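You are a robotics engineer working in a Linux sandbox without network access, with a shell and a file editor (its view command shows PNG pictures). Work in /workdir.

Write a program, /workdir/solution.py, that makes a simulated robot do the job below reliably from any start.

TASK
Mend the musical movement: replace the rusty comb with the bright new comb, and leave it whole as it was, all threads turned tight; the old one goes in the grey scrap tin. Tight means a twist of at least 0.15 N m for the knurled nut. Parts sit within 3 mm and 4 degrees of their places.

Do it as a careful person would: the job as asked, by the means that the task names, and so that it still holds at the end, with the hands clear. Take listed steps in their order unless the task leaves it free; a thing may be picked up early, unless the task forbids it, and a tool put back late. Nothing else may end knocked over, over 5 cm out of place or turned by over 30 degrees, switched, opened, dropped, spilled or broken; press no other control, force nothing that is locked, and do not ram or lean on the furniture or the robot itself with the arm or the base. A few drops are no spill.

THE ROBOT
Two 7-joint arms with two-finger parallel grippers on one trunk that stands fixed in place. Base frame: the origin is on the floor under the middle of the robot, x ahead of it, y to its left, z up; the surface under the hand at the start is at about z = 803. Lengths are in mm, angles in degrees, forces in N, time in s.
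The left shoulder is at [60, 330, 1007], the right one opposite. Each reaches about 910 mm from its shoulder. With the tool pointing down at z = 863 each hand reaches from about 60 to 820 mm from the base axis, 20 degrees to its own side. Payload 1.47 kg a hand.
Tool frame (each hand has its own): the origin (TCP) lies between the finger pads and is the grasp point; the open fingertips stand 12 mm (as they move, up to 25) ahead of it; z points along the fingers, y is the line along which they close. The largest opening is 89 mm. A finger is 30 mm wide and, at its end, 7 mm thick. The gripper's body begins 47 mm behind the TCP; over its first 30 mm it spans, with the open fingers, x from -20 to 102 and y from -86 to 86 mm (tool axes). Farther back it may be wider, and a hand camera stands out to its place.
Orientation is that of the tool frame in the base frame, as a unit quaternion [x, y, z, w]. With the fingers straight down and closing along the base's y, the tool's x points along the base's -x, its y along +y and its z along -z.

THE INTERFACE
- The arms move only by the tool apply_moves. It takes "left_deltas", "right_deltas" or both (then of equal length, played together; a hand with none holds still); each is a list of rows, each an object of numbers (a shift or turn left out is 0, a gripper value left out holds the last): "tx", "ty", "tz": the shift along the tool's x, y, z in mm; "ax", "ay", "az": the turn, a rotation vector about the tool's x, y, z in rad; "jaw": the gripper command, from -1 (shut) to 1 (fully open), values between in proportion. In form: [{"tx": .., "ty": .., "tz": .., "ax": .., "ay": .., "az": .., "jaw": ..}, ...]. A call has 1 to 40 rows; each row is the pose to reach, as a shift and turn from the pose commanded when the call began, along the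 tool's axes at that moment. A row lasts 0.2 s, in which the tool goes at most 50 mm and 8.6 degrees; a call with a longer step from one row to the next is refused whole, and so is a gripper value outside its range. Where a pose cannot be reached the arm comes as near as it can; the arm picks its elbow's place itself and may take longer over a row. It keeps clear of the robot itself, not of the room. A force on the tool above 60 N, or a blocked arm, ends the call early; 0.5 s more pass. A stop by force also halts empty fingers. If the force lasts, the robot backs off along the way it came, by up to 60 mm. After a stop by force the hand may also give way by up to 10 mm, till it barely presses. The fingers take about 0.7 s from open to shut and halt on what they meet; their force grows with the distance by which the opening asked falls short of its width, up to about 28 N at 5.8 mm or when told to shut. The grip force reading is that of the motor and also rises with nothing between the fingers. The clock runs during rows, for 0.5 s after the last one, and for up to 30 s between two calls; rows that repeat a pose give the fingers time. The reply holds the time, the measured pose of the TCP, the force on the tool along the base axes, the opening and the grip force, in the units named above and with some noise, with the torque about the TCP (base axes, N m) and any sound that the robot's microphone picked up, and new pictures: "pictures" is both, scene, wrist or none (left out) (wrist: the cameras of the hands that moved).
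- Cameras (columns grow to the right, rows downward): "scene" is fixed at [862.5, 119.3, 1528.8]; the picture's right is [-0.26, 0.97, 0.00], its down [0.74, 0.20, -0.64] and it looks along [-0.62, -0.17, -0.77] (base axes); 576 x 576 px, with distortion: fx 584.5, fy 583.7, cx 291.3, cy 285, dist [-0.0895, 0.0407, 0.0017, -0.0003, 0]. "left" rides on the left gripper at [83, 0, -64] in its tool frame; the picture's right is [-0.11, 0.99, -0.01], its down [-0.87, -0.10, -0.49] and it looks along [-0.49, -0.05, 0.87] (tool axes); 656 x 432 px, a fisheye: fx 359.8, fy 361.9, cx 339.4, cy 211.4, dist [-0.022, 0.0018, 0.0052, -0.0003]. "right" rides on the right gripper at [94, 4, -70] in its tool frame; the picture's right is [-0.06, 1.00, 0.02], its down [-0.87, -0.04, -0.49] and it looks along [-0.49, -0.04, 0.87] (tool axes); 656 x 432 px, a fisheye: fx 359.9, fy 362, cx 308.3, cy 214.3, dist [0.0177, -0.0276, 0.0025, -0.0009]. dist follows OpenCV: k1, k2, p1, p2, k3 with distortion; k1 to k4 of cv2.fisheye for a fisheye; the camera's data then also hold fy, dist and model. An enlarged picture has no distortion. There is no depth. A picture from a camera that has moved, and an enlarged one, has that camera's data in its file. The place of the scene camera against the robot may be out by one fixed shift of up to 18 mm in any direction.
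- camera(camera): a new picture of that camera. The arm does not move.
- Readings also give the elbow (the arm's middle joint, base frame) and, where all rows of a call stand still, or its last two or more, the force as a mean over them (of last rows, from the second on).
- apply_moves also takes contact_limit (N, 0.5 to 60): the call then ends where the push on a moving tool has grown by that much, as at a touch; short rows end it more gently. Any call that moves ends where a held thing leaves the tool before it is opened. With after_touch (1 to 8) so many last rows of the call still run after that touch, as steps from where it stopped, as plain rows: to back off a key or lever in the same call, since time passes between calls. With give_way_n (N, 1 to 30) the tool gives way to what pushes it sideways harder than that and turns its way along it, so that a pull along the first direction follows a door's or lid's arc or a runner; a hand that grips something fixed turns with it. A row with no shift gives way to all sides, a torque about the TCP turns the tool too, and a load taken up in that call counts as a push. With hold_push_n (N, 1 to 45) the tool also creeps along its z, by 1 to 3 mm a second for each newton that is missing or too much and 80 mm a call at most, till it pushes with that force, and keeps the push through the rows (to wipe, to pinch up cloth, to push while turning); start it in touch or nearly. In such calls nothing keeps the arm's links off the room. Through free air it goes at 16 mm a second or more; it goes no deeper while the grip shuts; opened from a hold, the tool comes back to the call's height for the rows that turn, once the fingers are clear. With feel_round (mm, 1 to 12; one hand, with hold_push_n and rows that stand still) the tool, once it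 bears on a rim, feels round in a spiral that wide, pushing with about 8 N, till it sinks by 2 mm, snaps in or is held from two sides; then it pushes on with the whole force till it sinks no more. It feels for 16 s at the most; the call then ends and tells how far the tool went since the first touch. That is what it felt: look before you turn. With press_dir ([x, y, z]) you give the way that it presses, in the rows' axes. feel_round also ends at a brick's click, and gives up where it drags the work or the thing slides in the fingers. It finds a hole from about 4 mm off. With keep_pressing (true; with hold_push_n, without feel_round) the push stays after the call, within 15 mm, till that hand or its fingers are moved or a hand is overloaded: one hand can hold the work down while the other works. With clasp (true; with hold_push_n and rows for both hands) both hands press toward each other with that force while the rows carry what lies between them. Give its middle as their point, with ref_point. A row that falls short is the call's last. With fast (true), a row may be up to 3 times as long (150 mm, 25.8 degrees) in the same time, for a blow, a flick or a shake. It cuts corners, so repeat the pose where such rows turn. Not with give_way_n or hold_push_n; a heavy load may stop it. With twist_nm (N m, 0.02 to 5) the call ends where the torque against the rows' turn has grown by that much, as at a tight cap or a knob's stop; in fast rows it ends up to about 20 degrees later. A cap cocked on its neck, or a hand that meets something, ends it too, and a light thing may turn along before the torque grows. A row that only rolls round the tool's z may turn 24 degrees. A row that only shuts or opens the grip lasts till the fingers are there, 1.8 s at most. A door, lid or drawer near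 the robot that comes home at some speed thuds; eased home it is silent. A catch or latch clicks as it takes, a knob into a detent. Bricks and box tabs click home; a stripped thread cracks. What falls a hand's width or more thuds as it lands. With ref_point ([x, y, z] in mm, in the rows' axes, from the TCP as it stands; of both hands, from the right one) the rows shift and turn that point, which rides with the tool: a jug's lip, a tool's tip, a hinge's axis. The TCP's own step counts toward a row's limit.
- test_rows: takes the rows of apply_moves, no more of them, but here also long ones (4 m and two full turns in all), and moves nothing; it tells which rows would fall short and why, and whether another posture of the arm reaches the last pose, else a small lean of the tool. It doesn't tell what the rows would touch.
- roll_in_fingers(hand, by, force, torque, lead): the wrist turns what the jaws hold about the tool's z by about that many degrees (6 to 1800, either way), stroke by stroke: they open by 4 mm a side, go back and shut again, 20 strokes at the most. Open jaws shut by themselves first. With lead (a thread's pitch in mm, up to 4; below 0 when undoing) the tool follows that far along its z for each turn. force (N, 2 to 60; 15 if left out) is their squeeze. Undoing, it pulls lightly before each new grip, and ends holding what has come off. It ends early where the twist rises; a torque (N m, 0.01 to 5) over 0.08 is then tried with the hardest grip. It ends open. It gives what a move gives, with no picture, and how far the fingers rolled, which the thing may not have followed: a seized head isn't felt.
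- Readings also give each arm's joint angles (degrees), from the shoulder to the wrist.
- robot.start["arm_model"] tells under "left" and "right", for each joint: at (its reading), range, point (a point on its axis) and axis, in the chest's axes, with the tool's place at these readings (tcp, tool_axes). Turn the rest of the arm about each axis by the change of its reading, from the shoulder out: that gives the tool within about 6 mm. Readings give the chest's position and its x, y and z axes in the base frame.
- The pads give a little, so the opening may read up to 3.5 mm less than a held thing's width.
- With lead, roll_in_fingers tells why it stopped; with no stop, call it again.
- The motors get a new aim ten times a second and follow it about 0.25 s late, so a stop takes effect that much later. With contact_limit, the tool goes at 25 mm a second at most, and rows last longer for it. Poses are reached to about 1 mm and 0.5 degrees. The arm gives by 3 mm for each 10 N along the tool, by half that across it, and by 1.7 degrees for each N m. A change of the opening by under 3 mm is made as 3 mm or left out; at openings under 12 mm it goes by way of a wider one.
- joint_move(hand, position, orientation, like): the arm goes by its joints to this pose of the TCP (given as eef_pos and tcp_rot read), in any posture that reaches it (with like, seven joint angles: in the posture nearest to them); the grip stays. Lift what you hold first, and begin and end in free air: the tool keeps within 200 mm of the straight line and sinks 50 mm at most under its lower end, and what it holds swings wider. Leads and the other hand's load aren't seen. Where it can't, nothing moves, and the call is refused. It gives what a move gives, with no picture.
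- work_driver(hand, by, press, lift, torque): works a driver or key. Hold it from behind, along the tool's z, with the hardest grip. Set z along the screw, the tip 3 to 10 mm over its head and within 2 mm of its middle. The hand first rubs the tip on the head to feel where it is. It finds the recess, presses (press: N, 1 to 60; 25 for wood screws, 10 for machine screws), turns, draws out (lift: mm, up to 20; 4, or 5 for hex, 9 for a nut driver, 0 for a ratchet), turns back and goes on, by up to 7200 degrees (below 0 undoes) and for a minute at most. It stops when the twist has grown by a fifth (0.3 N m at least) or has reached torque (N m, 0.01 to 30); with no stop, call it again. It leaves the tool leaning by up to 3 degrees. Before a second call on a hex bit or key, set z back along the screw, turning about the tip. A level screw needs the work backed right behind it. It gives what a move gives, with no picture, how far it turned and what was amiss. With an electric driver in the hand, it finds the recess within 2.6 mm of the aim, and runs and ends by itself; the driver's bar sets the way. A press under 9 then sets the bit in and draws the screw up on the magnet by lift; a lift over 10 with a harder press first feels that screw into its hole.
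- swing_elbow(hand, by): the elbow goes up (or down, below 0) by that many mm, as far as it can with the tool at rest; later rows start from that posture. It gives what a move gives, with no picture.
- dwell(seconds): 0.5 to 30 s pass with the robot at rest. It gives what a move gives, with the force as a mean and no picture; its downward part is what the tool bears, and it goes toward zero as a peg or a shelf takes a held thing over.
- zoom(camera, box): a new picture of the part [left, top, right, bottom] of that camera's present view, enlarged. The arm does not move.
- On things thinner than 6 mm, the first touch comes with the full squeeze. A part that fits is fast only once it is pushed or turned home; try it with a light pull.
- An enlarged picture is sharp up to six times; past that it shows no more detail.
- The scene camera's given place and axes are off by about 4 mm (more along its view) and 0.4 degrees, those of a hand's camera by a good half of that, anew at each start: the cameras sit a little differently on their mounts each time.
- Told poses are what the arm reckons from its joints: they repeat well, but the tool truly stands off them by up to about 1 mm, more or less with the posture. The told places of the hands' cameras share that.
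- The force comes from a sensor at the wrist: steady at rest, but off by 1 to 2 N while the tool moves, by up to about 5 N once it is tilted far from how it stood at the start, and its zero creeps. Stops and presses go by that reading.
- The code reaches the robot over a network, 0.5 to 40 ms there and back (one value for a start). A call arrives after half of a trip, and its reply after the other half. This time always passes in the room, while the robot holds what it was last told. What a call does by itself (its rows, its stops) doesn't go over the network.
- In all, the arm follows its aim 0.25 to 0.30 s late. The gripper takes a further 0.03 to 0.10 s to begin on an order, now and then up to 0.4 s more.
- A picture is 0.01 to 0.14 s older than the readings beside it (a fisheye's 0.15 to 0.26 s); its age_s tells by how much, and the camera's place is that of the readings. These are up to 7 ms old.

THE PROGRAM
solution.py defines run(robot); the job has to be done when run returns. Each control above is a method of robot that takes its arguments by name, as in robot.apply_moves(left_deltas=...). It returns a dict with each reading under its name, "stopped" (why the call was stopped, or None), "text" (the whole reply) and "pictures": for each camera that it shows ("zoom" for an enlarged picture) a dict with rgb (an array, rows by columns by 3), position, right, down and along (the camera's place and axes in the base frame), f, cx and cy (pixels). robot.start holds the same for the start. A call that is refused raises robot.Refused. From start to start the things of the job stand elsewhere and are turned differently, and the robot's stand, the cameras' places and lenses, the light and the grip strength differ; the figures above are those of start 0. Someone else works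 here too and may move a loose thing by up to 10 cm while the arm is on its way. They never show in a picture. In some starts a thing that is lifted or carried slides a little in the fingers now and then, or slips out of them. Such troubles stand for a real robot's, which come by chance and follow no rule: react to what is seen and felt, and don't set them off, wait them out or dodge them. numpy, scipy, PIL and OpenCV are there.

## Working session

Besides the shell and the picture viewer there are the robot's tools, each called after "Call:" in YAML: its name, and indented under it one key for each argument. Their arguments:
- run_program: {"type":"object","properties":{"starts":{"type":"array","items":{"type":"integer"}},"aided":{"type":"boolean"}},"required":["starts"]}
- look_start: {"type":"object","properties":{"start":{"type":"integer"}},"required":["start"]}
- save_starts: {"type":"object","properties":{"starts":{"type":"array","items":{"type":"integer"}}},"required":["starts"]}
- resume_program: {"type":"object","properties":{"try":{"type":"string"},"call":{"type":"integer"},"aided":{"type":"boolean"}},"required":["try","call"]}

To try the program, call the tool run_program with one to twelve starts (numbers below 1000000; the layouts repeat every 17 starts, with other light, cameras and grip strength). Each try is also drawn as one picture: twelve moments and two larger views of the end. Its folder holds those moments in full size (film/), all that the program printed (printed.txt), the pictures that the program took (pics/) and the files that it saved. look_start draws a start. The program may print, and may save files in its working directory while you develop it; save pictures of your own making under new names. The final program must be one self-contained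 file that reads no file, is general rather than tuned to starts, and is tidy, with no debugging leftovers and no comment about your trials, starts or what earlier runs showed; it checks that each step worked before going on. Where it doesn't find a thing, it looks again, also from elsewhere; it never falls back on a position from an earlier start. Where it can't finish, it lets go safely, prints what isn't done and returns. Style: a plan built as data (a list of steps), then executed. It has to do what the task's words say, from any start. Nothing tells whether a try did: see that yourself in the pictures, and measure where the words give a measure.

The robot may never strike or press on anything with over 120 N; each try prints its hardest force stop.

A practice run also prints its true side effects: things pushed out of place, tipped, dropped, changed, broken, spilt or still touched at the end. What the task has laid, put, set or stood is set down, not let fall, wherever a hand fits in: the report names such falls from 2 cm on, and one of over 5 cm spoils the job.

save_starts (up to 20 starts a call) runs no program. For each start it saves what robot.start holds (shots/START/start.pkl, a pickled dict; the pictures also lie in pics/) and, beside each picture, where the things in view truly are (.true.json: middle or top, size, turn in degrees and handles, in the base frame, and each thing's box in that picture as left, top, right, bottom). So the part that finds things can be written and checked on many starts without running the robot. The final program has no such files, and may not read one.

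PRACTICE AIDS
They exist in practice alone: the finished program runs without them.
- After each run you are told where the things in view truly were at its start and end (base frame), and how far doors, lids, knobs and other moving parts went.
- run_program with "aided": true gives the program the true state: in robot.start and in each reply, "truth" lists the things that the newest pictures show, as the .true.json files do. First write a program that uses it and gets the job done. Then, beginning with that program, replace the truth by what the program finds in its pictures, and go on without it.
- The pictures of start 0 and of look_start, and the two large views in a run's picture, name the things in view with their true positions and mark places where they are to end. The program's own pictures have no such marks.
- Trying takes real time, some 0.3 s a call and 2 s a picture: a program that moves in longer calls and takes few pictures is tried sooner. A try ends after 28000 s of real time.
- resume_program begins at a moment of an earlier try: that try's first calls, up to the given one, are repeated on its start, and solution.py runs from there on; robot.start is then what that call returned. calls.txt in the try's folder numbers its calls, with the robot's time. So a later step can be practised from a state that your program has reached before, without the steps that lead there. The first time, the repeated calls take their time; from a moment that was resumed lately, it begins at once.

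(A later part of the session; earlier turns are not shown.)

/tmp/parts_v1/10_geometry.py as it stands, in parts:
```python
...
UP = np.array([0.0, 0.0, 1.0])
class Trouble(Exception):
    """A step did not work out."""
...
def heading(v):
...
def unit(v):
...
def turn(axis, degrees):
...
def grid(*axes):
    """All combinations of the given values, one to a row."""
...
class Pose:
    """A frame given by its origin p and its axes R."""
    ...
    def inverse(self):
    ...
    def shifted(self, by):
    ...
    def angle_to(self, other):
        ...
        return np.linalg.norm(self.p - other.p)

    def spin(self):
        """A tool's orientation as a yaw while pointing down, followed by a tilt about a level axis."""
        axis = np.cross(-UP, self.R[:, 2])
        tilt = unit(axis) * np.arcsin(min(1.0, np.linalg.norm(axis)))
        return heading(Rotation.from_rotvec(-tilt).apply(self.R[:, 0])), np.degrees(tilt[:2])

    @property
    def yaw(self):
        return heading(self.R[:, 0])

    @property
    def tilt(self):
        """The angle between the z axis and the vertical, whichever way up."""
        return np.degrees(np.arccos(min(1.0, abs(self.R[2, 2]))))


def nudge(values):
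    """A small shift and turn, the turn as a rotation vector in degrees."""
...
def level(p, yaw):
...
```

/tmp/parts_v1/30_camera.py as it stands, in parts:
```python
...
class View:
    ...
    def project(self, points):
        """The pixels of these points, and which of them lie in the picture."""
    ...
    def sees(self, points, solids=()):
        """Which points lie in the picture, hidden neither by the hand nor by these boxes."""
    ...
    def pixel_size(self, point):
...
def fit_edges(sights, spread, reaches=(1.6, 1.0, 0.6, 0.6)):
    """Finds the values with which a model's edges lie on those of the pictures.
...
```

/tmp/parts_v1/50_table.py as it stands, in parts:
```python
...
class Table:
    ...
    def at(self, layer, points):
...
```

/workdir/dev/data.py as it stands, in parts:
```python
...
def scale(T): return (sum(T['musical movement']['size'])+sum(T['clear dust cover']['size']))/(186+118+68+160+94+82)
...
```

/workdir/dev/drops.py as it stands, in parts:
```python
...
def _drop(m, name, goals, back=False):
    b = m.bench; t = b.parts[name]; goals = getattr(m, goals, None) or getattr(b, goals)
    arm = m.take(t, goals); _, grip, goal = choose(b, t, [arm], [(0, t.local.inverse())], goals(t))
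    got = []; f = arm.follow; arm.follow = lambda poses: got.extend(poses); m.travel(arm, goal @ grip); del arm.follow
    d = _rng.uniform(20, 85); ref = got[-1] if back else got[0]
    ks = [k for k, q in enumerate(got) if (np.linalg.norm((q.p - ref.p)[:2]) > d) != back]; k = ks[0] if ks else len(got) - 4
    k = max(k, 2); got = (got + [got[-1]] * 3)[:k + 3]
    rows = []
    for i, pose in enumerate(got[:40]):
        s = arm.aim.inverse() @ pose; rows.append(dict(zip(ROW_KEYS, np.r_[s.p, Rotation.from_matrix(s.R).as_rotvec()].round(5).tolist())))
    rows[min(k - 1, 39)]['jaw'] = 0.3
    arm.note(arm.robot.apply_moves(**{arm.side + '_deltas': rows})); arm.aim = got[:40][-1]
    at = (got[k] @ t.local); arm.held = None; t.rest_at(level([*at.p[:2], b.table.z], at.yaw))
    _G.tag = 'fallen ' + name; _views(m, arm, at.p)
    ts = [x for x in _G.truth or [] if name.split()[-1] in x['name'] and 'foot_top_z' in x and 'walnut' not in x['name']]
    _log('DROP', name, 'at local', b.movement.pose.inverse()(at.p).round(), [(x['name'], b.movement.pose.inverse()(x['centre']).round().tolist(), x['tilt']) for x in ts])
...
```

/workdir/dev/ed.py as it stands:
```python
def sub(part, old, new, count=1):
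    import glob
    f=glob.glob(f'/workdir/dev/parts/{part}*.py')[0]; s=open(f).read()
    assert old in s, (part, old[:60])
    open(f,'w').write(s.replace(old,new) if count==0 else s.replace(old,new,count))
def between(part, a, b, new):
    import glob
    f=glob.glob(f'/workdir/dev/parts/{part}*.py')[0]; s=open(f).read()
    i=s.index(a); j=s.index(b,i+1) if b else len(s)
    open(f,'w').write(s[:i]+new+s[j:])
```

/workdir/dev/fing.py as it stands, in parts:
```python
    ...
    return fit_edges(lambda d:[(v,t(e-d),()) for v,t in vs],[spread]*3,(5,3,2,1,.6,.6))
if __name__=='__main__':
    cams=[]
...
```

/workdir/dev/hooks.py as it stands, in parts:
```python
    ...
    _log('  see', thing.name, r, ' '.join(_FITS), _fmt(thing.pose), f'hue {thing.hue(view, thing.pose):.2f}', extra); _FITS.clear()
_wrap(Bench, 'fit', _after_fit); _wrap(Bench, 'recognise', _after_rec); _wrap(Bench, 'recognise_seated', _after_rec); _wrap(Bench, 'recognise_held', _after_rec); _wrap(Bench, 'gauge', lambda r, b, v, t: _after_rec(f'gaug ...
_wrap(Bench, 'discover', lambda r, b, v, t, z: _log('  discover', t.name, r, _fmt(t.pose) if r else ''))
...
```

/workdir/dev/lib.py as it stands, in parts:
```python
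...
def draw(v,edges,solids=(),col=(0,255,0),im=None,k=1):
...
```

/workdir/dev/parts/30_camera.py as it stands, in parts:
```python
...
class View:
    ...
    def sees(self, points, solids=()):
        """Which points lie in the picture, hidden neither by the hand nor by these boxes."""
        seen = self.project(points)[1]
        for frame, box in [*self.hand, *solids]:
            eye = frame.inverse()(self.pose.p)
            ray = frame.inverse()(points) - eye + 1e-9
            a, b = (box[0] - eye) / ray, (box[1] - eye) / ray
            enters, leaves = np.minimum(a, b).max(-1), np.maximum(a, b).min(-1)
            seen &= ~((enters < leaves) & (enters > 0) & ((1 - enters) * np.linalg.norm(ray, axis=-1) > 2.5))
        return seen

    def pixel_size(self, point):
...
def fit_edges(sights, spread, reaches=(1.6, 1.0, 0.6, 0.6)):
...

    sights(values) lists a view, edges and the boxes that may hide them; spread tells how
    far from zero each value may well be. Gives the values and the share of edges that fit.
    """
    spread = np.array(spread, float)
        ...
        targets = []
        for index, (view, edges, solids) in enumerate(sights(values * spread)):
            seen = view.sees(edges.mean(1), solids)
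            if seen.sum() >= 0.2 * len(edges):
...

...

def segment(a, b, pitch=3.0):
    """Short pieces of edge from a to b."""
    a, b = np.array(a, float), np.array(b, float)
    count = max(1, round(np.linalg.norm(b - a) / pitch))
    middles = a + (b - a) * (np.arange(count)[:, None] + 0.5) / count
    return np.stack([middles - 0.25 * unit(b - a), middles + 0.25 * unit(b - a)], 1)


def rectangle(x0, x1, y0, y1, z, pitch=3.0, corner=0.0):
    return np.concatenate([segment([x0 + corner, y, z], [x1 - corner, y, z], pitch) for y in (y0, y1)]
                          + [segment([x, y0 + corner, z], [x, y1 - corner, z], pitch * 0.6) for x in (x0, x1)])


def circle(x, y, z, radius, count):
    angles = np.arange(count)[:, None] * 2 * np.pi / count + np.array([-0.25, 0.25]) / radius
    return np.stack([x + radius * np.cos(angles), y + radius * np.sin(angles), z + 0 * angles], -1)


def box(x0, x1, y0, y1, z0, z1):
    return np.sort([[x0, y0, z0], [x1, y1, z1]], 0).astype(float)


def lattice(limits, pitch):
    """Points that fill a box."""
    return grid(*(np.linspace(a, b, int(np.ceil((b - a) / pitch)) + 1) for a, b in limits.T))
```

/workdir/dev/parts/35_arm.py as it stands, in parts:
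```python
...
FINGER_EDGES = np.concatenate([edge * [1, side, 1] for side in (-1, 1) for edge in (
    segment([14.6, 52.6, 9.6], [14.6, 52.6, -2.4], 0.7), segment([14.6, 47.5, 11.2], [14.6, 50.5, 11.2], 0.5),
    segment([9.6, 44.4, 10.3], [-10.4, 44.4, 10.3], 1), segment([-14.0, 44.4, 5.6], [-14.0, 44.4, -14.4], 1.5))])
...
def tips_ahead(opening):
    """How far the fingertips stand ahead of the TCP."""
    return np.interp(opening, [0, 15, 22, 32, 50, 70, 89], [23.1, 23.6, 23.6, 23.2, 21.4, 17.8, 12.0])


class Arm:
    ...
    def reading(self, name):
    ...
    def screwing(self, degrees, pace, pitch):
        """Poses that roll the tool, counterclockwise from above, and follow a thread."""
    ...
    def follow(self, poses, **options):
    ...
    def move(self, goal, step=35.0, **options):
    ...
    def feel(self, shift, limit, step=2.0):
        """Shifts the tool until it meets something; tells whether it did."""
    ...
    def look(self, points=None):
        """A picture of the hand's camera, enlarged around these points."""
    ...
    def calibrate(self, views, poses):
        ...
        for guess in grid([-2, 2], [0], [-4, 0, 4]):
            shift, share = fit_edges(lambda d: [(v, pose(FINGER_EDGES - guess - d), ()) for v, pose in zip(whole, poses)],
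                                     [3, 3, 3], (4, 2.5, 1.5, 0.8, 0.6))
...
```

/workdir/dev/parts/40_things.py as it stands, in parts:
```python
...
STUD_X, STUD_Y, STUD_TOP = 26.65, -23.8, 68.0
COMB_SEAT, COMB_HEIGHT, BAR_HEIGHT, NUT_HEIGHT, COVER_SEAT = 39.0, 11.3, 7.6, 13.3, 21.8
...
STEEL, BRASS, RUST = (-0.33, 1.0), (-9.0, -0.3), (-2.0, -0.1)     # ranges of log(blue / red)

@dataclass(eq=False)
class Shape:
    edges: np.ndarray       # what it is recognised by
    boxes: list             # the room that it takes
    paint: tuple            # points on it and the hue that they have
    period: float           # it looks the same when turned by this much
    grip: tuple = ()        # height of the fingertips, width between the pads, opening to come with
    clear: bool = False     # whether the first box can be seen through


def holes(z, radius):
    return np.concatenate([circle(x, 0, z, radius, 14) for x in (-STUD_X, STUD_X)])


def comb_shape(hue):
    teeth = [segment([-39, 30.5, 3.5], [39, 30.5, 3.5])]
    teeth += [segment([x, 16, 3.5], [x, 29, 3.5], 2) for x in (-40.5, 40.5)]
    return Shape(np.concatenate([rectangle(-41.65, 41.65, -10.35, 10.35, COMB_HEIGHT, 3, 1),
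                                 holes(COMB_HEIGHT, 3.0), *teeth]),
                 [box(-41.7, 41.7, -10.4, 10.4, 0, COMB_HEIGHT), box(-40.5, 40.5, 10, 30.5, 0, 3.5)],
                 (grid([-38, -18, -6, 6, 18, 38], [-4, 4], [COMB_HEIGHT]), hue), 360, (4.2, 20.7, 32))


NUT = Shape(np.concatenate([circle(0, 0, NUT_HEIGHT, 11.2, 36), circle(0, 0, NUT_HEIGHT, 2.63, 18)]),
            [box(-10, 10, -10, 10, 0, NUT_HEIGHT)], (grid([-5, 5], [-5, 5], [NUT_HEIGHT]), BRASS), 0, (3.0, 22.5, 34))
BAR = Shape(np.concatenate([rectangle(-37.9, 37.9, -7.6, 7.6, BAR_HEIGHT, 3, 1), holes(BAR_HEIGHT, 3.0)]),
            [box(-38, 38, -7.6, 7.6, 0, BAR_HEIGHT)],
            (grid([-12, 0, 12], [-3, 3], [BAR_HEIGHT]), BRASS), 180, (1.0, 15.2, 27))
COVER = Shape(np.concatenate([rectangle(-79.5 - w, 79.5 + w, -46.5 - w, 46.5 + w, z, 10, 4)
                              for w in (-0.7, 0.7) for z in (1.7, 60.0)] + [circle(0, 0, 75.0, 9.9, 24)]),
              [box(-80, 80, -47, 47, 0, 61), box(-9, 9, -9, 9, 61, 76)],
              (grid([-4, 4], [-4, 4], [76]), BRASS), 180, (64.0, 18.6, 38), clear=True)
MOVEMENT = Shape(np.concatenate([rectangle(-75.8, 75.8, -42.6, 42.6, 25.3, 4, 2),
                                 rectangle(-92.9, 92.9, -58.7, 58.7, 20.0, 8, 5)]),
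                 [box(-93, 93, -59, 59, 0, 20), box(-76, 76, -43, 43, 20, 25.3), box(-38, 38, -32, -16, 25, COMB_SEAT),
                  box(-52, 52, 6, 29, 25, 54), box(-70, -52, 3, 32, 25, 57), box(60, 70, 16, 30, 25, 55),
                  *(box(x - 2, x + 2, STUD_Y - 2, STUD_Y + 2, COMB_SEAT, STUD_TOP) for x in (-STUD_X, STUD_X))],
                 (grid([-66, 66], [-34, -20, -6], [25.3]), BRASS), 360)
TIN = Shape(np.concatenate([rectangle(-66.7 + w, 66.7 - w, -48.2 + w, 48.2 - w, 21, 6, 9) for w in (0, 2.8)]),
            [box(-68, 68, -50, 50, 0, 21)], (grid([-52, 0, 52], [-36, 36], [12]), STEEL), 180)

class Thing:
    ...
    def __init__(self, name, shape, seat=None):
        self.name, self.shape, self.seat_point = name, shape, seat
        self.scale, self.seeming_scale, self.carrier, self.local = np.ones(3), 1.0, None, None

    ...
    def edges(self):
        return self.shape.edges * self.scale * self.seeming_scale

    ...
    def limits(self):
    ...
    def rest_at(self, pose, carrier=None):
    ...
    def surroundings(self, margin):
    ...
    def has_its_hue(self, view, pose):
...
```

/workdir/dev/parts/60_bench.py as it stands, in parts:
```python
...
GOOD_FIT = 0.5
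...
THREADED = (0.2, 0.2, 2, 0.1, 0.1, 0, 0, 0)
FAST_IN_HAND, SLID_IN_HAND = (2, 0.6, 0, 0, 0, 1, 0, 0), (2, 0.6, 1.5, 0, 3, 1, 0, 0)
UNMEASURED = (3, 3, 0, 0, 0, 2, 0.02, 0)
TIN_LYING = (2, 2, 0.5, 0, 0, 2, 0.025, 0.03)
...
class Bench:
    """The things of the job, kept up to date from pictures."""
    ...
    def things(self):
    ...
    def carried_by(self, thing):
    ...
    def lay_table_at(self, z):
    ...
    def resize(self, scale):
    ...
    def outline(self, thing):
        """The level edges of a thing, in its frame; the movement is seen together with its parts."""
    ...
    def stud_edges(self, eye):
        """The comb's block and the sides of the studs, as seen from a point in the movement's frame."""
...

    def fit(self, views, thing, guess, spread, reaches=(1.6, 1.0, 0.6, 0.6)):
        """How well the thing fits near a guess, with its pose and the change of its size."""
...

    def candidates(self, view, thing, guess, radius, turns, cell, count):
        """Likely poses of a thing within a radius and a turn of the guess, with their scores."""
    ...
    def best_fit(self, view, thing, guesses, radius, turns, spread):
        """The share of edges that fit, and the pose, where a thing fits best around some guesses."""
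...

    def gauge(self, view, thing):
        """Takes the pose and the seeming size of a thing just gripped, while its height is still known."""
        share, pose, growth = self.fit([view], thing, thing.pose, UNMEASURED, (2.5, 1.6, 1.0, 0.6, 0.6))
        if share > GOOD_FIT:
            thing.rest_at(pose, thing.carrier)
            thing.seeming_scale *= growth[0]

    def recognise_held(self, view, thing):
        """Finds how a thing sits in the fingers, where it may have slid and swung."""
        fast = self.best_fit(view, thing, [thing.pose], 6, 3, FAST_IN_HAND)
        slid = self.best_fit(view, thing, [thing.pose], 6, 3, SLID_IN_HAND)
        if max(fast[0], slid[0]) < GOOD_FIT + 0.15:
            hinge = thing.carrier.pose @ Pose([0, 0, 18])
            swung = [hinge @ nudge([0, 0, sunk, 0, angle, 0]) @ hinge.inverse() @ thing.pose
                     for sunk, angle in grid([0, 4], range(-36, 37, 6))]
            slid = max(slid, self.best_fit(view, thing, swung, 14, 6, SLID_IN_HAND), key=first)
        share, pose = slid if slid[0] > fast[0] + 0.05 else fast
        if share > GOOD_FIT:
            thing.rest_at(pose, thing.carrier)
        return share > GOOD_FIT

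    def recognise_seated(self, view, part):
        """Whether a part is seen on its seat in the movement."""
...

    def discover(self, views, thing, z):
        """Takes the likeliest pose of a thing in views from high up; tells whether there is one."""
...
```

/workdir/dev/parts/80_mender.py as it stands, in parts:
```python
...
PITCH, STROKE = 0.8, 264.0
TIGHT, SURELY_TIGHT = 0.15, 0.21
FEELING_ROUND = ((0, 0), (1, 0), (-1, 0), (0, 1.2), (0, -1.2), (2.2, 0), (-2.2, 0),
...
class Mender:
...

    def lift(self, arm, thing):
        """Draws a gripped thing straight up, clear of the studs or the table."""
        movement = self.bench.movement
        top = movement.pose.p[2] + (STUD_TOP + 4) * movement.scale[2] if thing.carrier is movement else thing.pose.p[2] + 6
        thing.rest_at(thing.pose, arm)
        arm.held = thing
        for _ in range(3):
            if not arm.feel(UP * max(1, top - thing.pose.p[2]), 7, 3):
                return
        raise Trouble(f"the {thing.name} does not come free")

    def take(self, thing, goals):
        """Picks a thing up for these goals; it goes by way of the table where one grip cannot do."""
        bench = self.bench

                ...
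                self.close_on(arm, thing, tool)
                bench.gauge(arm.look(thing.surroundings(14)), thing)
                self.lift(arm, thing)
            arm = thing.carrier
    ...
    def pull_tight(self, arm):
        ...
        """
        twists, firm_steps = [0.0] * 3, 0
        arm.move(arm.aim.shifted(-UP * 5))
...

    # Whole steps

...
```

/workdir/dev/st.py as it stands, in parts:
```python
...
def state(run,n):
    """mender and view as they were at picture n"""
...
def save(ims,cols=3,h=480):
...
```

```bash
cd /workdir/dev
m() { grep -E "^($2) " ../runs/020_start$1/moves.txt | sed 's/ M .*J \[.*\]//; s/ t .*rows//; s/stopped in row \([0-9]*\).*/STOP \1/'; }; m 159 "258|260|261|262|263|27[0-5]"; grep -A9 "STEP fit the new" ../runs/020_start166/log.txt | tail -7 | cut -c1-175 | sed 's/hue [-0-9.]* //; s/see //'; grep -B3 -A1 "twist 0.12" ../runs/020_start159/log.txt | cut -c1-80;  grep -E "^(48[0-9]|49[0-8]) " ../runs/020_start159/moves.txt | sed 's/.* p \[[^]]*, \([0-9.]*\)\] F \[[^]]*, \([-0-9.]*\)\] M \[[^]]*, \([-0-9.]*\)\].*/\1 \2 \3;/' | tr '\n' ' '
```

```text
260 left 3 {} p [567.7, 116.2, 905.3] F [-0.5, 0.1, -0.8]  
261 left 18 {'contact_limit': 3} p [567.5, 115.8, 884.7] F [0.6, 0.4, -1.1] STOP 13
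262 left 2 {} p [567.7, 115.7, 883.2] F [-0.1, 0.2, -0.9]  
263 left 6 {'contact_limit': 12} p [567.7, 115.6, 899.2] F [-0.1, 0.2, -1.0]  
270 left 2 {} p [569.7, 116.5, 905.4] F [-0.3, 0.1, -1.0]  
271 left 2 {} p [568.7, 116.8, 905.2] F [-0.2, 0.1, -0.8]  
272 left 2 {} p [568.4, 115.7, 905.9] F [-0.2, 0.2, -0.8]  
273 left 2 {} p [569.6, 116.8, 905.6] F [-0.2, 0.3, -0.8]  
274 left 18 {'contact_limit': 3} p [569.1, 116.0, 892.9] F [-0.4, -0.1, -1.3] STOP 8
275 left 2 {} p [569.2, 116.5, 891.6] F [-2.8, 0.1, -0.8]  
231   new comb gauge 0.991 0.92 (569.4 -142.2 803.5 y-89.3 t0.0)  ERR 2.1 -0.2 1.5 y-0 T0
234   new comb True 0.87 0.93 (639.9 98.8 886.2 y-104.3 t0.1) inhand (0.4 0.2 27.8 y-0.1 t0.3) ERR 1.7 0.5 2.1 y-0 T0
235   movement True 0.87 (663.6 91.9 803.5 y-104.5 t0.0)  ERR 1.2 -0.1 2.5 y0 T0
244   lower new comb 28.3 (639.6 98.1 844.2 y-104.5 t0.0)
247   new comb True 0.93 0.93 (639.1 98.1 885.9 y-104.3 t0.1) inhand (0.4 0.1 27.8 y-0.1 t0.3) ERR 1.3 0.6 2.8 y-0 T0
248   movement True 0.86 (663.8 91.8 803.5 y-104.5 t0.0)  ERR 1.2 0.1 2.5 y0 T0
252   lower new comb 0.4 (639.5 97.1 844.2 y-104.5 t0.0)
432   see movement True 0.84 (575.5 95.5 798.6 y-156.0 t0.0) hue -0.77  ERR 1.6 
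432   see first nut True 0.18 0.93 0.93 0.93 (540.8 106.6 862.5 y-156.0 t0.0) hu
435   grip first nut left 22.9 w 22.9 roll 132 tilt 0 stretch 472 dz -0.5
498   twist 0.125
500 TROUBLE the first nut does not come tight
884.7 2.5 0.01; 884.2 1.3 -0.05; 884.1 0.3 0.0; 884.5 0.1 0.01; 884.5 0.7 0.03; 884.5 8.8 0.1; 884.5 8.7 0.24; 884.5 9.0 0.23; 884.3 8.3 0.19; 884.2 8.3 0.19; 884.0 8.4 0.19; 883.8 8.2 0.18; 883.7 8.3 0.14; 883.5 6.8 0.13; 883.3 6.3 0.1; 883.1 6.4 0.06; 882.9 6.2 0.1; 882.7 6.4 0.18; 882.7 0.3 0.05; 
```

```bash
cd /workdir/dev; python3 - <<'E'
from ed import *
sub('35','[23.1, 23.6, 23.6, 23.2, 21.4, 17.8, 12.0]','[24.5, 25.0, 25.0, 24.5, 22.4, 18.3, 12.0]')
sub('40','self.scale, self.seeming_scale, self.carrier, self.local = np.ones(3), 1.0, None, None','self.scale, self.carrier, self.local = np.ones(3), None, None')
sub('40',' * self.scale * self.seeming_scale',' * self.scale')
sub('60','FAST_IN_HAND, SLID_IN_HAND = (2, 0.6, 0, 0, 0, 1, 0, 0), (2, 0.6, 1.5, 0, 3, 1, 0, 0)','JUST_GRIPPED = (3, 3, 0, 0, 1, 2, 0, 0)\nSUNK_IN_HAND = (0.15, 0.6, 3, 0, 1, 1, 0, 0)\nSWUNG_IN_HAND = (2, 0.6, 1.5, 0, 3, 1, 0, 0)')
between('60','    def gauge(','    def recognise_seated','''    def gauge(self, view, thing):
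        """Takes the pose of a thing just gripped, while its height is still known."""
        share, pose, _ = self.fit([view], thing, thing.pose, JUST_GRIPPED, (2.5, 1.6, 1.0, 0.6, 0.6))
        if share > GOOD_FIT:
            thing.rest_at(pose, thing.carrier)

    def recognise_held(self, view, thing):
        """Finds how a thing sits in the fingers, where it may have sunk or even swung."""
        tool = thing.carrier.pose
        share, pose, _ = max((self.fit([view], thing, thing.pose.shifted(-UP * sunk), SUNK_IN_HAND)
                              for sunk in (0, -2, 2, 4, 6, 8)), key=first)
        if share < GOOD_FIT + 0.2:
            hinge = tool @ Pose([0, 0, 18])
            guesses = [hinge @ nudge([0, 0, sunk, 0, angle, 0]) @ hinge.inverse() @ thing.pose
                       for sunk, angle in grid([0, 4], range(-36, 37, 6))]
            swung = self.best_fit(view, thing, guesses, 14, 6, SWUNG_IN_HAND)
            share, pose = swung if swung[0] > share + 0.08 else (share, pose)
        if share > GOOD_FIT:
            thing.rest_at(pose, thing.carrier)
        return share > GOOD_FIT

''')
between('80','    def lift(','    def take(','''    def lift(self, arm, thing):
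        """Draws a gripped thing straight up, clear of the studs or the table."""
        movement, top = self.bench.movement, thing.pose.p[2] + 6
        if thing.carrier is movement:
            top = movement.pose.p[2] + (STUD_TOP + 4) * movement.scale[2]
        thing.rest_at(thing.pose, arm)
        arm.held = thing
        self.bench.gauge(arm.look(thing.surroundings(14)), thing)
        for _ in range(3):
            if not arm.feel(UP * max(1, top - thing.pose.p[2]), 7, 3):
                return
        raise Trouble(f"the {thing.name} does not come free")

''')
sub('80','''                bench.gauge(arm.look(thing.surroundings(14)), thing)
''','')
between('80','        twists, firm_steps =','    # Whole steps','''        twists, highest, firm_steps = [0.0] * 3, 0.0, 0
        arm.move(arm.aim.shifted(-UP * 5))
        for _ in range(40):
            arm.follow(arm.screwing(-2.5, 2.5, PITCH))
            twists.append(arm.reading("moment")[2] - arm.idle_twist)
            highest = max(highest, np.mean(twists[-4:]))
            firm_steps += highest > 0.12
            if highest >= SURELY_TIGHT or firm_steps > 9:
                break
        arm.move(arm.aim.shifted(UP * 5))
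        return highest if firm_steps else None

''')
sub('80','TIGHT, SURELY_TIGHT = 0.15, 0.21','TIGHT, SURELY_TIGHT = 0.17, 0.21     # N m, with a margin for the noise of the reading')
E
sed -i "s/f'gauge {t.seeming_scale:.3f}'/'gauge'/" hooks.py
cat > t_.py <<'E'
from st import *
import re,sys
from multiprocessing import Pool
cv2.setNumThreads(1)
jobs=[]
for f in sorted(glob.glob('../runs/020*/log.txt'))+['../runs/018_start119/log.txt','../runs/018_start133/log.txt']:
    g=None
    for l in open(f):
        m=re.match(r'(\d+)\s+see (.*?) (gauge|True|False)',l)
        if m and m[3]=='gauge': g=(int(m[1]),m[2])
        elif m and 'inhand' in l and g and g[1]==m[2]: jobs.append((f.split('/')[2],*g,int(m[1]))); g=None
def tl(v,a,name):
    t=min((t for t in v.truth if name.split()[-1] in t['name'] and 'centre' in t and 'walnut' not in t['name']),key=lambda t:np.linalg.norm(t['centre']-a.pose.p)); return a.pose.inverse()(t['centre'])
def go(j):
    run,n0,name,n1=j
    m,a,v=state(run,n0); t=m.bench.parts[name]; t.rest_at(t.pose.shifted(-1.4*UP),a); m.bench.gauge(v,t); L0=t.local
    try: r0=tl(v,a,name)
    except Exception: return None
    m,a,v=state(run,n1); t=m.bench.parts[name]; t.local=L0; ok=m.bench.recognise_held(v,t); c=t.limits.mean(0)
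    try: r1=tl(v,a,name)
    except Exception: return None
    return j,ok,t.local(c)-L0(c),r1-r0,t.local(c)-r1,t.local.angle_to(L0),m.bench.fit([v],t,t.pose,SUNK_IN_HAND)[0]
with Pool(2) as P: R=[r for r in P.map(go,jobs) if r]
for r in R:
    if not r[1] or abs(r[2]).max()>0.8 or abs(r[3]).max()>1.6: print(r[0][0][-3:],*r[0][2:],r[1],'est',r[2].round(1),'true',r[3].round(1),f'ang {r[5]:.1f} fit {r[6]:.2f}')
E=np.array([r[4] for r in R]); print(len(R),E.mean(0),E.std(0),np.min([r[6] for r in R]))
E
timeout 560 python3 t_.py
```

```text
154 cover 41 True est [0.2 0.1 1.8] true [-1.   0.7  4.1] ang 0.8 fit 0.67
154 new comb 239 True est [-0.  -0.2 -1.4] true [-0.   0.5 -0.4] ang 0.4 fit 0.92
154 second nut 276 True est [-0.  -0.3  2.3] true [ 0.4 -0.2  1.6] ang 0.2 fit 0.93
154 cover 498 True est [ 0.2 -0.3 -1.6] true [ 0.6 -0.1 -0. ] ang 0.3 fit 0.75
155 cover 41 True est [ 0.3 -0.6 -2.3] true [ 0.1  0.7 -0.3] ang 0.4 fit 0.64
155 rusty comb 226 True est [ 0.1 -0.   3.2] true [ 0.1 -0.6  3.2] ang 0.4 fit 0.87
155 second nut 289 True est [ 0.  -0.2  9.3] true [-0.1 -0.3 -0.8] ang 0.1 fit 0.41
155 cover 474 True est [ 0.7  0.1 -1.1] true [-0.8  0.   0.4] ang 1.0 fit 0.70
156 cover 42 True est [ 0.5  0.1 -2.4] true [ 0.5 -0.1 -0.7] ang 0.2 fit 0.63
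156 cover 412 True est [ 0.6 -0.  -1.2] true [0.4 0.4 0. ] ang 0.2 fit 0.70
159 cover 43 True est [ 0.7  0.2 -3.4] true [-0.2 -0.  -0.6] ang 0.8 fit 0.67
159 rusty comb 210 True est [ 0.1 -0.4  5. ] true [ 0.2 -0.8  5. ] ang 0.5 fit 0.86
159 cover 535 True est [ 0.3  0.5 -1. ] true [-0.2  0.7  0. ] ang 0.6 fit 0.68
160 cover 41 True est [ 1.1  0.2 -1.8] true [-0.6 -0.3 -0.6] ang 0.6 fit 0.66
163 cover 38 True est [ 0.8 -0.7 -2.1] true [ 0.   0.2 -0.9] ang 0.6 fit 0.74
165 cover 41 True est [ 0.8  0.1 -2.2] true [ 0.8  0.5 -0.2] ang 0.1 fit 0.69
165 second nut 263 True est [-0.  -0.2 -0.6] true [-1.9  0.2  0.1] ang 0.0 fit 0.94
165 first nut 350 True est [-0.   0.   2.4] true [-1.2  1.1  3.3] ang 0.1 fit 0.94
165 cover 446 True est [ 1.2  0.3 -1.3] true [ 0.1 -0.8 -0. ] ang 0.6 fit 0.63
166 rusty comb 210 True est [ 0.4  0.3 -0.9] true [-0.5  0.6 -0.6] ang 0.5 fit 0.81
166 first nut 379 True est [ 0.  -0.2 10.1] true [ 0.1 -0.1  0.4] ang 0.1 fit 0.44
166 cover 462 True est [ 0.3  0.1 -1.7] true [ 0.2  1.1 -0.4] ang 0.2 fit 0.69
167 clamp bar 263 True est [0.  0.  2.1] true [-0.5 -0.   1.4] ang 0.6 fit 0.89
167 cover 500 True est [ 0.4  0.2 -1.6] true [ 0.5  0.7 -0.8] ang 0.2 fit 0.67
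169 cover 44 True est [ 1.3  0.3 -1.3] true [ 0.1  0.  -0. ] ang 0.2 fit 0.73
169 new comb 249 True est [ 0.1  0.3 -1.1] true [-2.5 -0.5  0.6] ang 0.3 fit 0.96
169 cover 467 True est [ 1.4 -0.7 -2. ] true [-0.7  0.3  0.6] ang 0.3 fit 0.79
119 cover 43 True est [ 0.  -0.6  5.9] true [ 0.2 -0.   6.1] ang 0.5 fit 0.69
119 cover 424 True est [ 0.1 -0.5 -1. ] true [ 0.6 -0.7 -0.6] ang 0.3 fit 0.74
133 cover 38 True est [-0.8 -0.4 -0.3] true [-0.6  0.2  3.8] ang 3.4 fit 0.74
133 cover 481 True est [ 0.6 -0.1 -1.6] true [ 1.1 -0.1 -0.4] ang 0.4 fit 0.77
91 [0.29 0.24 0.33] [0.76 0.63 1.67] 0.4137275027004053
```

```bash
cd /workdir/dev; cat > t2_.py <<'E'
exec(open('t_.py').read().split('def go')[0])
for j in jobs:
    if (j[0][-3:],j[3]) in (('155',289),('166',379)):
        run,n0,name,n1=j
        m,a,v=state(run,n0); t=m.bench.parts[name]; t.rest_at(t.pose.shifted(-1.4*UP),a); print(t.local.p); m.bench.gauge(v,t); L0=t.local; print(L0.p,m.bench.fit([v],t,t.pose,JUST_GRIPPED)[0])
        m,a,v=state(run,n1); t=m.bench.parts[name]; t.local=L0
        print([round(m.bench.fit([v], t, t.pose.shifted(-UP * s), SUNK_IN_HAND)[0],2) for s in (0,-2,2,4,6,8)])
V=[SUNK_IN_HAND,(0.15,0.6,3,1,3,2,0,0),(1,0.6,3,1,3,2,0,0),(1,0.6,3,1,3,2,0.01,0)]
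def go(j):
    run,n0,name,n1=j
    m,a,v=state(run,n0); t=m.bench.parts[name]; t.rest_at(t.pose.shifted(-1.4*UP),a); m.bench.gauge(v,t); L0=t.local
    m,a,v=state(run,n1); t=m.bench.parts[name]; t.local=L0; T=tr(v,'dust cover')
    if not T: return None
    c=t.limits.mean(0); o=[np.r_[(t.pose(c)-T[0][0])@turn('z',a.pose.spin()[0]),t.pose.tilt]]
    for S in V:
        s,p,_=max((m.bench.fit([v],t,t.pose.shifted(-UP*k),S) for k in (0,-2,2,4,6,8)),key=first); o.append(np.r_[(p(c)-T[0][0])@turn('z',a.pose.spin()[0]),p.tilt])
    return o
with Pool(2) as P: R=np.array([r for r in P.map(go,[j for j in jobs if j[2]=='cover']) if r])
print(len(R)); print(np.c_[R.mean(0),R.std(0)])
E
timeout 560 python3 t2_.py
```

```text
[-0.07  0.07 27.69]
[-1.35  0.24 27.69] 0.8741467531902077
[0.9, 0.0, 0.9, 0.19, 0.92, 0.41]
[ 0.21 -0.42 27.79]
[-1.4   0.53 27.79] 0.7586291916453449
[0.89, 0.9, 0.9, 0.18, 0.19, 0.93]
24
[[ 0.89 -0.33 -2.15  0.48  0.7   0.8   1.8   0.35]
 [ 0.89 -0.27 -1.09  0.55  0.76  0.71  0.74  0.36]
 [ 0.83 -0.26 -1.07  0.66  0.79  0.7   0.75  0.35]
 [ 0.89 -0.28 -1.04  0.54  0.73  0.71  0.81  0.34]
 [ 0.87 -0.28 -1.1   0.54  0.75  0.72  0.82  0.33]]
```

```bash
cd /workdir/dev
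python3 - <<'E'
from ed import *
sub('30','''        seen = self.project(points)[1]
        for frame, box in [*self.hand, *solids]:
            eye = frame.inverse()(self.pose.p)
            ray = frame.inverse()(points) - eye + 1e-9
            a, b = (box[0] - eye) / ray, (box[1] - eye) / ray
            enters, leaves = np.minimum(a, b).max(-1), np.maximum(a, b).min(-1)
            seen &= ~((enters < leaves) & (enters > 0) & ((1 - enters) * np.linalg.norm(ray, axis=-1) > 2.5))
        return seen
''','''        return self.project(points)[1] & in_sight(self.pose.p, points, [*self.hand, *solids])
''')
between('30','def segment(',None,'''def edge_space(views, points, cell, directions):
    """For each direction: how clearly the views show an edge that runs that way through each point."""
    middle, ways, answers = points.mean(0), np.arange(12) * np.pi / 6, []
    for view in views:
        shrink = min(1.0, 5 * view.pixel_size(middle) / cell)
        image = cv2.resize(np.log(view.shade + 0.25), None, fx=shrink, fy=shrink, interpolation=cv2.INTER_AREA)
        gx, gy = (cv2.Sobel(image, -1, *order) / 8 for order in ((1, 0), (0, 1)))
        c, s, size = (cv2.GaussianBlur(g.sum(-1), (0, 0), 1.0) for g in (gy * gy - gx * gx, -2 * gx * gy, gx * gx + gy * gy))
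        u, v = np.clip((view.project(points)[0] + 0.5) * shrink, 0, np.subtract(c.shape[::-1], 1)).astype(int).T
        seen = view.sees(points[::4]).repeat(4)[:len(points)]
        maps = [np.maximum(0, (c * np.cos(way) + s * np.sin(way)) / (size + 0.04 ** 2)) ** 2 for way in ways]
        maps = [np.where(seen, 100 * cv2.dilate(m, np.ones((7, 7)))[v, u], 20).astype(np.uint8) for m in maps]
        slants = heading((view.project(middle + directions)[0] - view.project(middle)[0]).T)
        answers.append([maps[round(slant / 15) % 12] for slant in slants])
    return [np.mean(layers, 0).astype(np.int16) for layers in zip(*answers)]


def match_in_space(views, templates, middle, radius, height, cell, solids):
    """For each template, a list of edges: its best score and where it has it, in a space that stands on the middle."""
    margin = max(np.linalg.norm(edges, axis=-1).max() for edges in templates[::7]) + 2 * cell
    across = np.arange(-radius - margin / 2, radius + margin / 2, cell)
    points = middle + grid(np.arange(-margin, height + margin, 1.5 * cell), across, across)[:, ::-1]
    directions = unit(np.array([[np.cos(a), np.sin(a), np.tan(b)] for a, b in np.radians(
        np.concatenate([grid(range(0, 180, 15), [0, 25, -25]), grid(range(0, 360, 30), [55]), [[0, 89]]]))]))
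    free = (points[:, 2] > middle[2] - cell) & (gap_to(points, solids) > 0.3 * cell)
    space = [layer * free for layer in edge_space(views, points, cell, directions)]
    low, high = np.searchsorted(points[:, 2], [middle[2], middle[2] + height])
    found = []
    for edges in templates:
        shifts = np.round(edges.mean(1) / [cell, cell, 1.5 * cell]).astype(int) @ len(across) ** np.arange(3)
        total = np.zeros(high - low, np.int16)
        for shift, way in zip(shifts, np.abs((edges[:, 1] - edges[:, 0]) @ directions.T).argmax(1)):
            total += space[way][low + shift:high + shift]
        found.append((total.max() / len(edges) / 100, points[low + total.argmax()]))
    return found
''')
open('parts/10_geometry.py','a').write('''

def segment(a, b, pitch=3.0):
    """Short pieces of edge from a to b."""
    a, b = np.array(a, float), np.array(b, float)
    count = max(1, round(np.linalg.norm(b - a) / pitch))
    middles = a + (b - a) * (np.arange(count)[:, None] + 0.5) / count
    return np.stack([middles - 0.25 * unit(b - a), middles + 0.25 * unit(b - a)], 1)


def rectangle(x0, x1, y0, y1, z, pitch=3.0, corner=0.0):
    return np.concatenate([segment([x0 + corner, y, z], [x1 - corner, y, z], pitch) for y in (y0, y1)]
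                          + [segment([x, y0 + corner, z], [x, y1 - corner, z], pitch * 0.6) for x in (x0, x1)])


def uprights(x, y, height, pitch=3.0):
    return np.concatenate([segment([*corner, 0], [*corner, height], pitch) for corner in grid([-x, x], [-y, y])])


def circle(x, y, z, radius, count):
    angles = np.arange(count)[:, None] * 2 * np.pi / count + np.array([-0.25, 0.25]) / radius
    return np.stack([x + radius * np.cos(angles), y + radius * np.sin(angles), z + 0 * angles], -1)


def box(x0, x1, y0, y1, z0, z1):
    return np.sort([[x0, y0, z0], [x1, y1, z1]], 0).astype(float)


def lattice(limits, pitch):
    """Points that fill a box."""
    return grid(*(np.linspace(a, b, int(np.ceil((b - a) / pitch)) + 1) for a, b in limits.T))


# A solid is a frame with a box in it.

def gap_to(points, solids):
    """How far points lie outside the nearest solid; below zero within one."""
    gap = np.full(len(points), np.inf)
    for frame, limits in solids:
        beyond = np.abs(frame.inverse()(points) - limits.mean(0)) - np.ptp(limits, axis=0) / 2
        gap = np.minimum(gap, np.maximum.reduce(list(beyond.T)))
    return gap


def in_sight(eye, points, solids):
    """Which points are not hidden from the eye by solids."""
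    seen = np.ones(np.shape(points)[:-1], bool)
    for frame, limits in solids:
        origin = frame.inverse()(eye)
        ray = frame.inverse()(points) - origin + 1e-9
        a, b = (limits[0] - origin) / ray, (limits[1] - origin) / ray
        enters, leaves = np.minimum(a, b).max(-1), np.maximum(a, b).min(-1)
        seen &= ~((enters < leaves) & (enters > 0) & ((1 - enters) * np.linalg.norm(ray, axis=-1) > 2.5))
    return seen
''')
between('40','@dataclass','MOVEMENT = ','''@dataclass(eq=False)
class Shape:
    edges: np.ndarray       # what it is recognised by while it lies upright
    boxes: list             # the room that it takes
    paint: tuple            # points on it and the hue that they have
    period: float           # it looks the same when turned by this much
    grip: tuple = ()        # height of the fingertips, width between the pads, opening to come with
    low_edges: tuple = ()   # further edges, which help once it has tumbled
    tumbles: tuple = ()     # pitches and rolls at which it may come to lie
    holds: tuple = ()       # other ways to grip it: a middle, and the span from pad to pad
    clear: bool = False     # whether the first box can be seen through


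def holes(z, radius):
    return np.concatenate([circle(x, 0, z, radius, 14) for x in (-STUD_X, STUD_X)])


def holds_along(y, z, span):
    return [((x, y, z), span) for x in (0, -16, 16, -32, 32)]


def holds_around(z, width):
    return [((0, 0, z), turn("z", yaw) @ [width, 0, 0]) for yaw in range(0, 180, 15)]


def comb_shape(hue):
    def teeth(z):
        return [segment([-39, 30.5, z], [39, 30.5, z]), *(segment([x, 16, z], [x, 29, z], 2) for x in (-40.5, 40.5))]

    def back(z):
        return [rectangle(-41.65, 41.65, -10.35, 10.35, z, 3, 1), holes(z, 3.0)]

    return Shape(np.concatenate(back(COMB_HEIGHT) + teeth(3.5)),
                 [box(-41.7, 41.7, -10.35, 10.35, 0, COMB_HEIGHT), box(-40.5, 40.5, 10, 30.5, 0, 3.5)],
                 (grid([-38, -18, -6, 6, 18, 38], [-4, 4], [COMB_HEIGHT]), hue), 360, (4.2, 20.7, 32),
                 (*back(0), *teeth(0), uprights(41.65, 10.35, COMB_HEIGHT)), grid(range(-27, 28, 9), range(0, 360, 18)),
                 (*holds_along(0, 7.5, (0, 20.7, 0)), *holds_along(10, 2.5, (0, 40.9, 0)), ((0, 0, 5.6), (83.3, 0, 0)),
                  *holds_along(-4, 5.65, (0, 0, COMB_HEIGHT)), *holds_along(24, 1.75, (0, 0, 3.5))))


NUT = Shape(np.concatenate([circle(0, 0, NUT_HEIGHT, 11.2, 36), circle(0, 0, NUT_HEIGHT, 2.63, 18)]),
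            [box(-10, 10, -10, 10, 4.3, NUT_HEIGHT), box(-5.5, 5.5, -5.5, 5.5, 0, 4.3)],
            (grid([-5, 5], [-5, 5], [NUT_HEIGHT]), BRASS), 0, (3.0, 22.5, 34),
            (circle(0, 0, 4.3, 11.2, 36), circle(0, 0, 0, 6.3, 24), circle(0, 0, 0, 2.63, 18)),
            grid([0], range(0, 181, 15)), (*holds_around(8.8, 22.5), ((0, 0, 6.65), (0, 0, NUT_HEIGHT))))
BAR = Shape(np.concatenate([rectangle(-37.9, 37.9, -7.6, 7.6, BAR_HEIGHT, 3, 1), holes(BAR_HEIGHT, 3.0)]),
            [box(-38, 38, -7.6, 7.6, 0, BAR_HEIGHT)],
            (grid([-12, 0, 12], [-3, 3], [BAR_HEIGHT]), BRASS), 180, (0.8, 15.2, 27),
            (rectangle(-37.9, 37.9, -7.6, 7.6, 0, 3, 1), holes(0, 3.0), uprights(37.9, 7.6, BAR_HEIGHT)),
            grid(range(-45, 46, 9), range(-72, 91, 18)),
            (*holds_along(0, 4, (0, 15.2, 0)), *holds_along(0, 3.8, (0, 0, BAR_HEIGHT)), ((0, 0, 4), (76, 0, 0))))
COVER = Shape(np.concatenate([rectangle(-79.5 - w, 79.5 + w, -46.5 - w, 46.5 + w, z, 10, 4)
                              for w in (-0.7, 0.7) for z in (1.7, 60.0)] + [circle(0, 0, 75.0, 9.9, 24)]),
              [box(-80, 80, -47, 47, 0, 61), box(-9, 9, -9, 9, 61, 76)],
              (grid([-4, 4], [-4, 4], [76]), BRASS), 180, (64.0, 18.6, 38), (uprights(80, 47, 60, 10),),
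              grid(range(-35, 36, 7), range(-40, 41, 10)), holds_around(73, 18.6), clear=True)
''')
sub('40','''            [box(-68, 68, -50, 50, 0, 21)], (grid''','''            [box(-68, 68, -50, 50, 0, 3), *(box(-68, 68, side * 44, side * 50, 0, 21) for side in (-1, 1)),
             *(box(side * 62, side * 68, -50, 50, 0, 21) for side in (-1, 1))],
            (grid''')
sub('40','''    @property
    def width(self):''','''    @property
    def all_edges(self):
        return np.concatenate([self.shape.edges, *self.shape.low_edges]) * self.scale

    @property
    def width(self):''')
between('60','    def fit(','    def candidates(','''    def solids_beside(self, thing, opaque=False):
        return [solid for other in self.things if thing not in (other, other.carrier) for solid in other.solids(None, opaque)]

    def fit(self, views, thing, guess, spread, reaches=(1.6, 1.0, 0.6, 0.6), edges=None):
        """How well the thing fits near a guess, with its pose and the change of its size."""
        others, parts = self.solids_beside(thing, True), self.carried_by(thing)
        edges = self.outline(thing) if edges is None else edges
        if thing is self.movement:
            edges = np.concatenate([edges, self.stud_edges(guess.inverse()(views[0].pose.p))])
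        pivot = Pose()
        if isinstance(thing.carrier, Arm):
            pivot = Pose(UP * (thing.shape.grip[0] + 6), guess.R.T @ thing.carrier.pose.R)

        def posed(values):
            return guess @ pivot @ nudge(values) @ pivot.inverse(), 1 + values[6] + values[7] * np.array([0, 1, 0])

        def sights(values):
            pose, growth = posed(values)
            return [(view, pose(edges * growth)) for view in views]

        def solids(values):
            pose = posed(values)[0]
            return others + thing.solids(pose, True) + [s for part in parts for s in part.solids(pose @ part.local, True)]

        values, share = fit_edges(sights, spread, reaches, solids)
        return (share, *posed(values))

''')
sub('30','reaches=(1.6, 1.0, 0.6, 0.6)):','reaches, solids=lambda values: ()):')
sub('30','''    sights(values) lists a view, edges and the boxes that may hide them; spread tells how
    far from zero each value may well be. Gives the values and the share of edges that fit.''','''    sights(values) lists views with their edges, solids(values) what may hide them; spread tells
    how far from zero each value may well be. Gives the values and the share of edges that fit.''')
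sub('30','(view, edges, solids) in enumerate','(view, edges) in enumerate')
sub('30','view.sees(edges.mean(1), solids)','view.sees(edges.mean(1), solids(values * spread))')
sub('35','pose(FINGER_EDGES - guess - d), ())','pose(FINGER_EDGES - guess - d))')
sub('60','UNMEASURED = (3','TUMBLED, SEEN_AGAIN = (3, 3, 4, 12, 12, 12, 0, 0), (0.6, 0.6, 0.6, 0, 0, 0, 0, 0)\nUNMEASURED = (3')
sub('60','    def discover(','''    def may_lie_at(self, part, pose):
        """Whether a part would neither float there nor stick in something."""
        points = np.concatenate([frame(lattice(limits, 6)) for frame, limits in part.solids(pose)])
        gaps = np.minimum(gap_to(points, self.solids_beside(part)), points[:, 2] - self.table.z)
        on_table = self.table.at(self.table.inland, pose.p) > -10
        return on_table and gaps.min() < 5 and np.mean(gaps < -2) < (0.4 if part.shape.clear else 0.2)

    def tumbled_guesses(self, views, part, middle, radius):
        """The likeliest poses of a part that may lie any way up, on the table or on other things."""
        centre, size = part.limits.mean(0), part.limits[1, 0]
        cell, turns, templates = 1.2 + size / 32, [], []
        for pitch, roll in part.shape.tumbles:
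            tipped = Pose(R=turn("y", pitch) @ turn("x", roll)) @ Pose(-centre)
            edges = tipped(part.all_edges)
            edges = edges[in_sight(UP * 1e4, edges.mean(1), part.solids(tipped, True))]
            edges = edges[np.linspace(0, len(edges) - 1, 60).astype(int)]
            for yaw in np.arange(0, part.shape.period or 360, np.degrees(1.6 * cell / size)):
                turns.append(level([0, 0, 0], yaw) @ tipped)
                templates.append(edges @ turn("z", yaw).T)
        matches = match_in_space(views, templates, middle, radius, 62 + centre[2], cell, self.solids_beside(part))
        guesses = []
        for index in np.argsort([-score for score, _ in matches])[:600]:
            pose = turns[index].shifted(matches[index][1])
            rivals = [other for other in guesses if np.linalg.norm(pose(centre) - other(centre)) < 4 * cell]
            if len(rivals) < 6 and all(pose.angle_to(other) > 25 for other in rivals) and self.may_lie_at(part, pose):
                guesses.append(pose)
        return [pose for pose in guesses if any(part.has_its_hue(view, pose) for view in views)][:30]

    def recognise_tumbled(self, views, part, middle, radius):
        """Looks for a part in views from several sides; where it is found, its pose is brought up to date."""
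        edges, found = part.all_edges, []
        for guess in self.tumbled_guesses(views, part, middle, radius):
            pose = self.fit(views, part, guess, TUMBLED, (3, 2, 1.5, 1.0), edges)[1]
            shares = [self.fit([view], part, pose, SEEN_AGAIN, (1.0, 0.6), edges)[0] for view in views]
            found += [(np.mean(sorted(shares)[1:]), pose)] if self.may_lie_at(part, pose) else []
        self.found = found
        share, pose = max(found, key=first, default=(0, None))
        if share > GOOD_FIT:
            part.rest_at(pose)
        return share > GOOD_FIT

    def discover(''')
E
cat > fall.py <<'E'
from st import *
import re,sys,time
from multiprocessing import Pool
cv2.setNumThreads(1)
def cases():
    J=[]
    for f in sorted(glob.glob('../runs/019*/log.txt')):
        for l in open(f):
            m=re.match(r'(\d+) DROP (.*?) at local',l)
            if m: J.append((f.split('/')[2],int(m[1]),m[2]))
    return J
def setup(j):
    run,n,name=j
    fs=[int(f[-7:-4]) for f in sorted(glob.glob(f'../runs/{run}/rec/*.pkl')) if int(f[-7:-4])<=n][-4:]
    S=[state(run,k) for k in fs]; m=S[0][0]; b=m.bench; b.lay_table_at(b.table.z-1.4); t=b.parts[name]; mid=t.pose.p.copy()
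    order=['first nut','second nut','clamp bar','rusty comb','new comb','cover']
    for o in order[:order.index(name)]: b.parts[o].local=None
    return m,t,[s[2] for s in S],mid
def go(j):
    m,t,V,mid=setup(j); b=m.bench; t0=time.time()
    T=[x for x in V[0].truth or [] if ' '.join(j[2].split()[-2 if 'comb' in j[2] else -1:]) in x['name'] and 'foot_top_z' in x and 'walnut' not in x['name']]
    ok=b.recognise_tumbled(V,t,mid,95); F=sorted(b.found,key=first)[::-1]; c=t.limits.mean(0)
    o=f'{j[0][-3:]} {j[1]} {j[2]:10s} {time.time()-t0:.0f}s '
    if F:
        s,p=F[0]; o+=f'{s:.2f} tilt {np.degrees(np.arccos(p.R[2,2])):.0f} next {max([f[0] for f in F if np.linalg.norm(f[1](c)-p(c))>5 or f[1].R[:,2]@p.R[:,2]<0.9 and "bar" not in j[2]],default=0):.2f}'
        if T: x=min(T,key=lambda x:np.linalg.norm(x['centre']-p(c))); o+=f" err {np.linalg.norm(x['centre']-p(c)):.1f} T{x['tilt']} off {np.abs(x['centre']-mid)[:2].max():.0f}"
        v=V[0]; im=draw(v,p(t.all_edges),t.solids(p,True)); u=v.project(p(c))[0].astype(int); r=int((t.limits[1,0]+14)/v.pixel_size(p.p))
        im=np.pad(im,((900,900),(900,900),(0,0)))[u[1]+900-r:u[1]+900+r,u[0]+900-r:u[0]+900+r]; im=cv2.resize(im,(200,200),interpolation=cv2.INTER_AREA)
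    else: im=np.zeros((200,200,3),'u1')
    cv2.putText(im,f'{j[0][-3:]} {j[1]} {F[0][0] if F else 0:.2f}',(2,14),0,0.5,(0,0,255),2)
    return o,im
if __name__=='__main__':
    J=[j for j in cases() if any(a in f'{j[0]} {j[1]} {j[2]}' for a in sys.argv[1:])]
    with Pool(2) as P: R=P.map(go,J,1)
    print('\n'.join(r[0] for r in R)); save([r[1] for r in R],7,200)
E
timeout 570 python3 fall.py nut
```

```text
119 108 first nut  10s 0.69 tilt 1 next 0.57 err 3.4 T180 off 17
119 183 second nut 10s 0.72 tilt 179 next 0.72 err 0.5 T180 off 63
125 120 first nut  9s 0.60 tilt 0 next 0.51 err 4.3 T180 off 28
125 179 second nut 10s 0.74 tilt 179 next 0.66 err 1.0 T180 off 103
126 137 first nut  9s 0.74 tilt 179 next 0.57
126 220 second nut 10s 0.65 tilt 178 next 0.64
128 104 first nut  11s 0.87 tilt 1 next 0.65 err 1.8 T0 off 4
128 174 second nut 12s 0.76 tilt 1 next 0.76
130 106 first nut  10s 0.87 tilt 2 next 0.66 err 1.3 T0 off 6
130 169 second nut 10s 0.83 tilt 1 next 0.61 err 1.1 T0 off 59
131 114 first nut  9s 0.80 tilt 3 next 0.64 err 1.4 T0 off 29
131 174 second nut 9s 0.75 tilt 3 next 0.55 err 1.3 T0 off 6
133 116 first nut  10s 0.88 tilt 1 next 0.67 err 0.6 T0 off 17
133 181 second nut 10s 0.71 tilt 1 next 0.70 err 4.8 T180 off 90
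134 125 first nut  13s 0.88 tilt 1 next 0.60 err 0.5 T0 off 17
134 213 second nut 14s 0.87 tilt 15 next 0.52 err 1.0 T16 off 33
137 112 first nut  11s 0.86 tilt 1 next 0.74
137 198 second nut 11s 0.77 tilt 179 next 0.67
141 126 first nut  11s 0.77 tilt 1 next 0.64 err 0.7 T0 off 65
141 213 second nut 10s 0.82 tilt 0 next 0.61 err 0.8 T0 off 21
```

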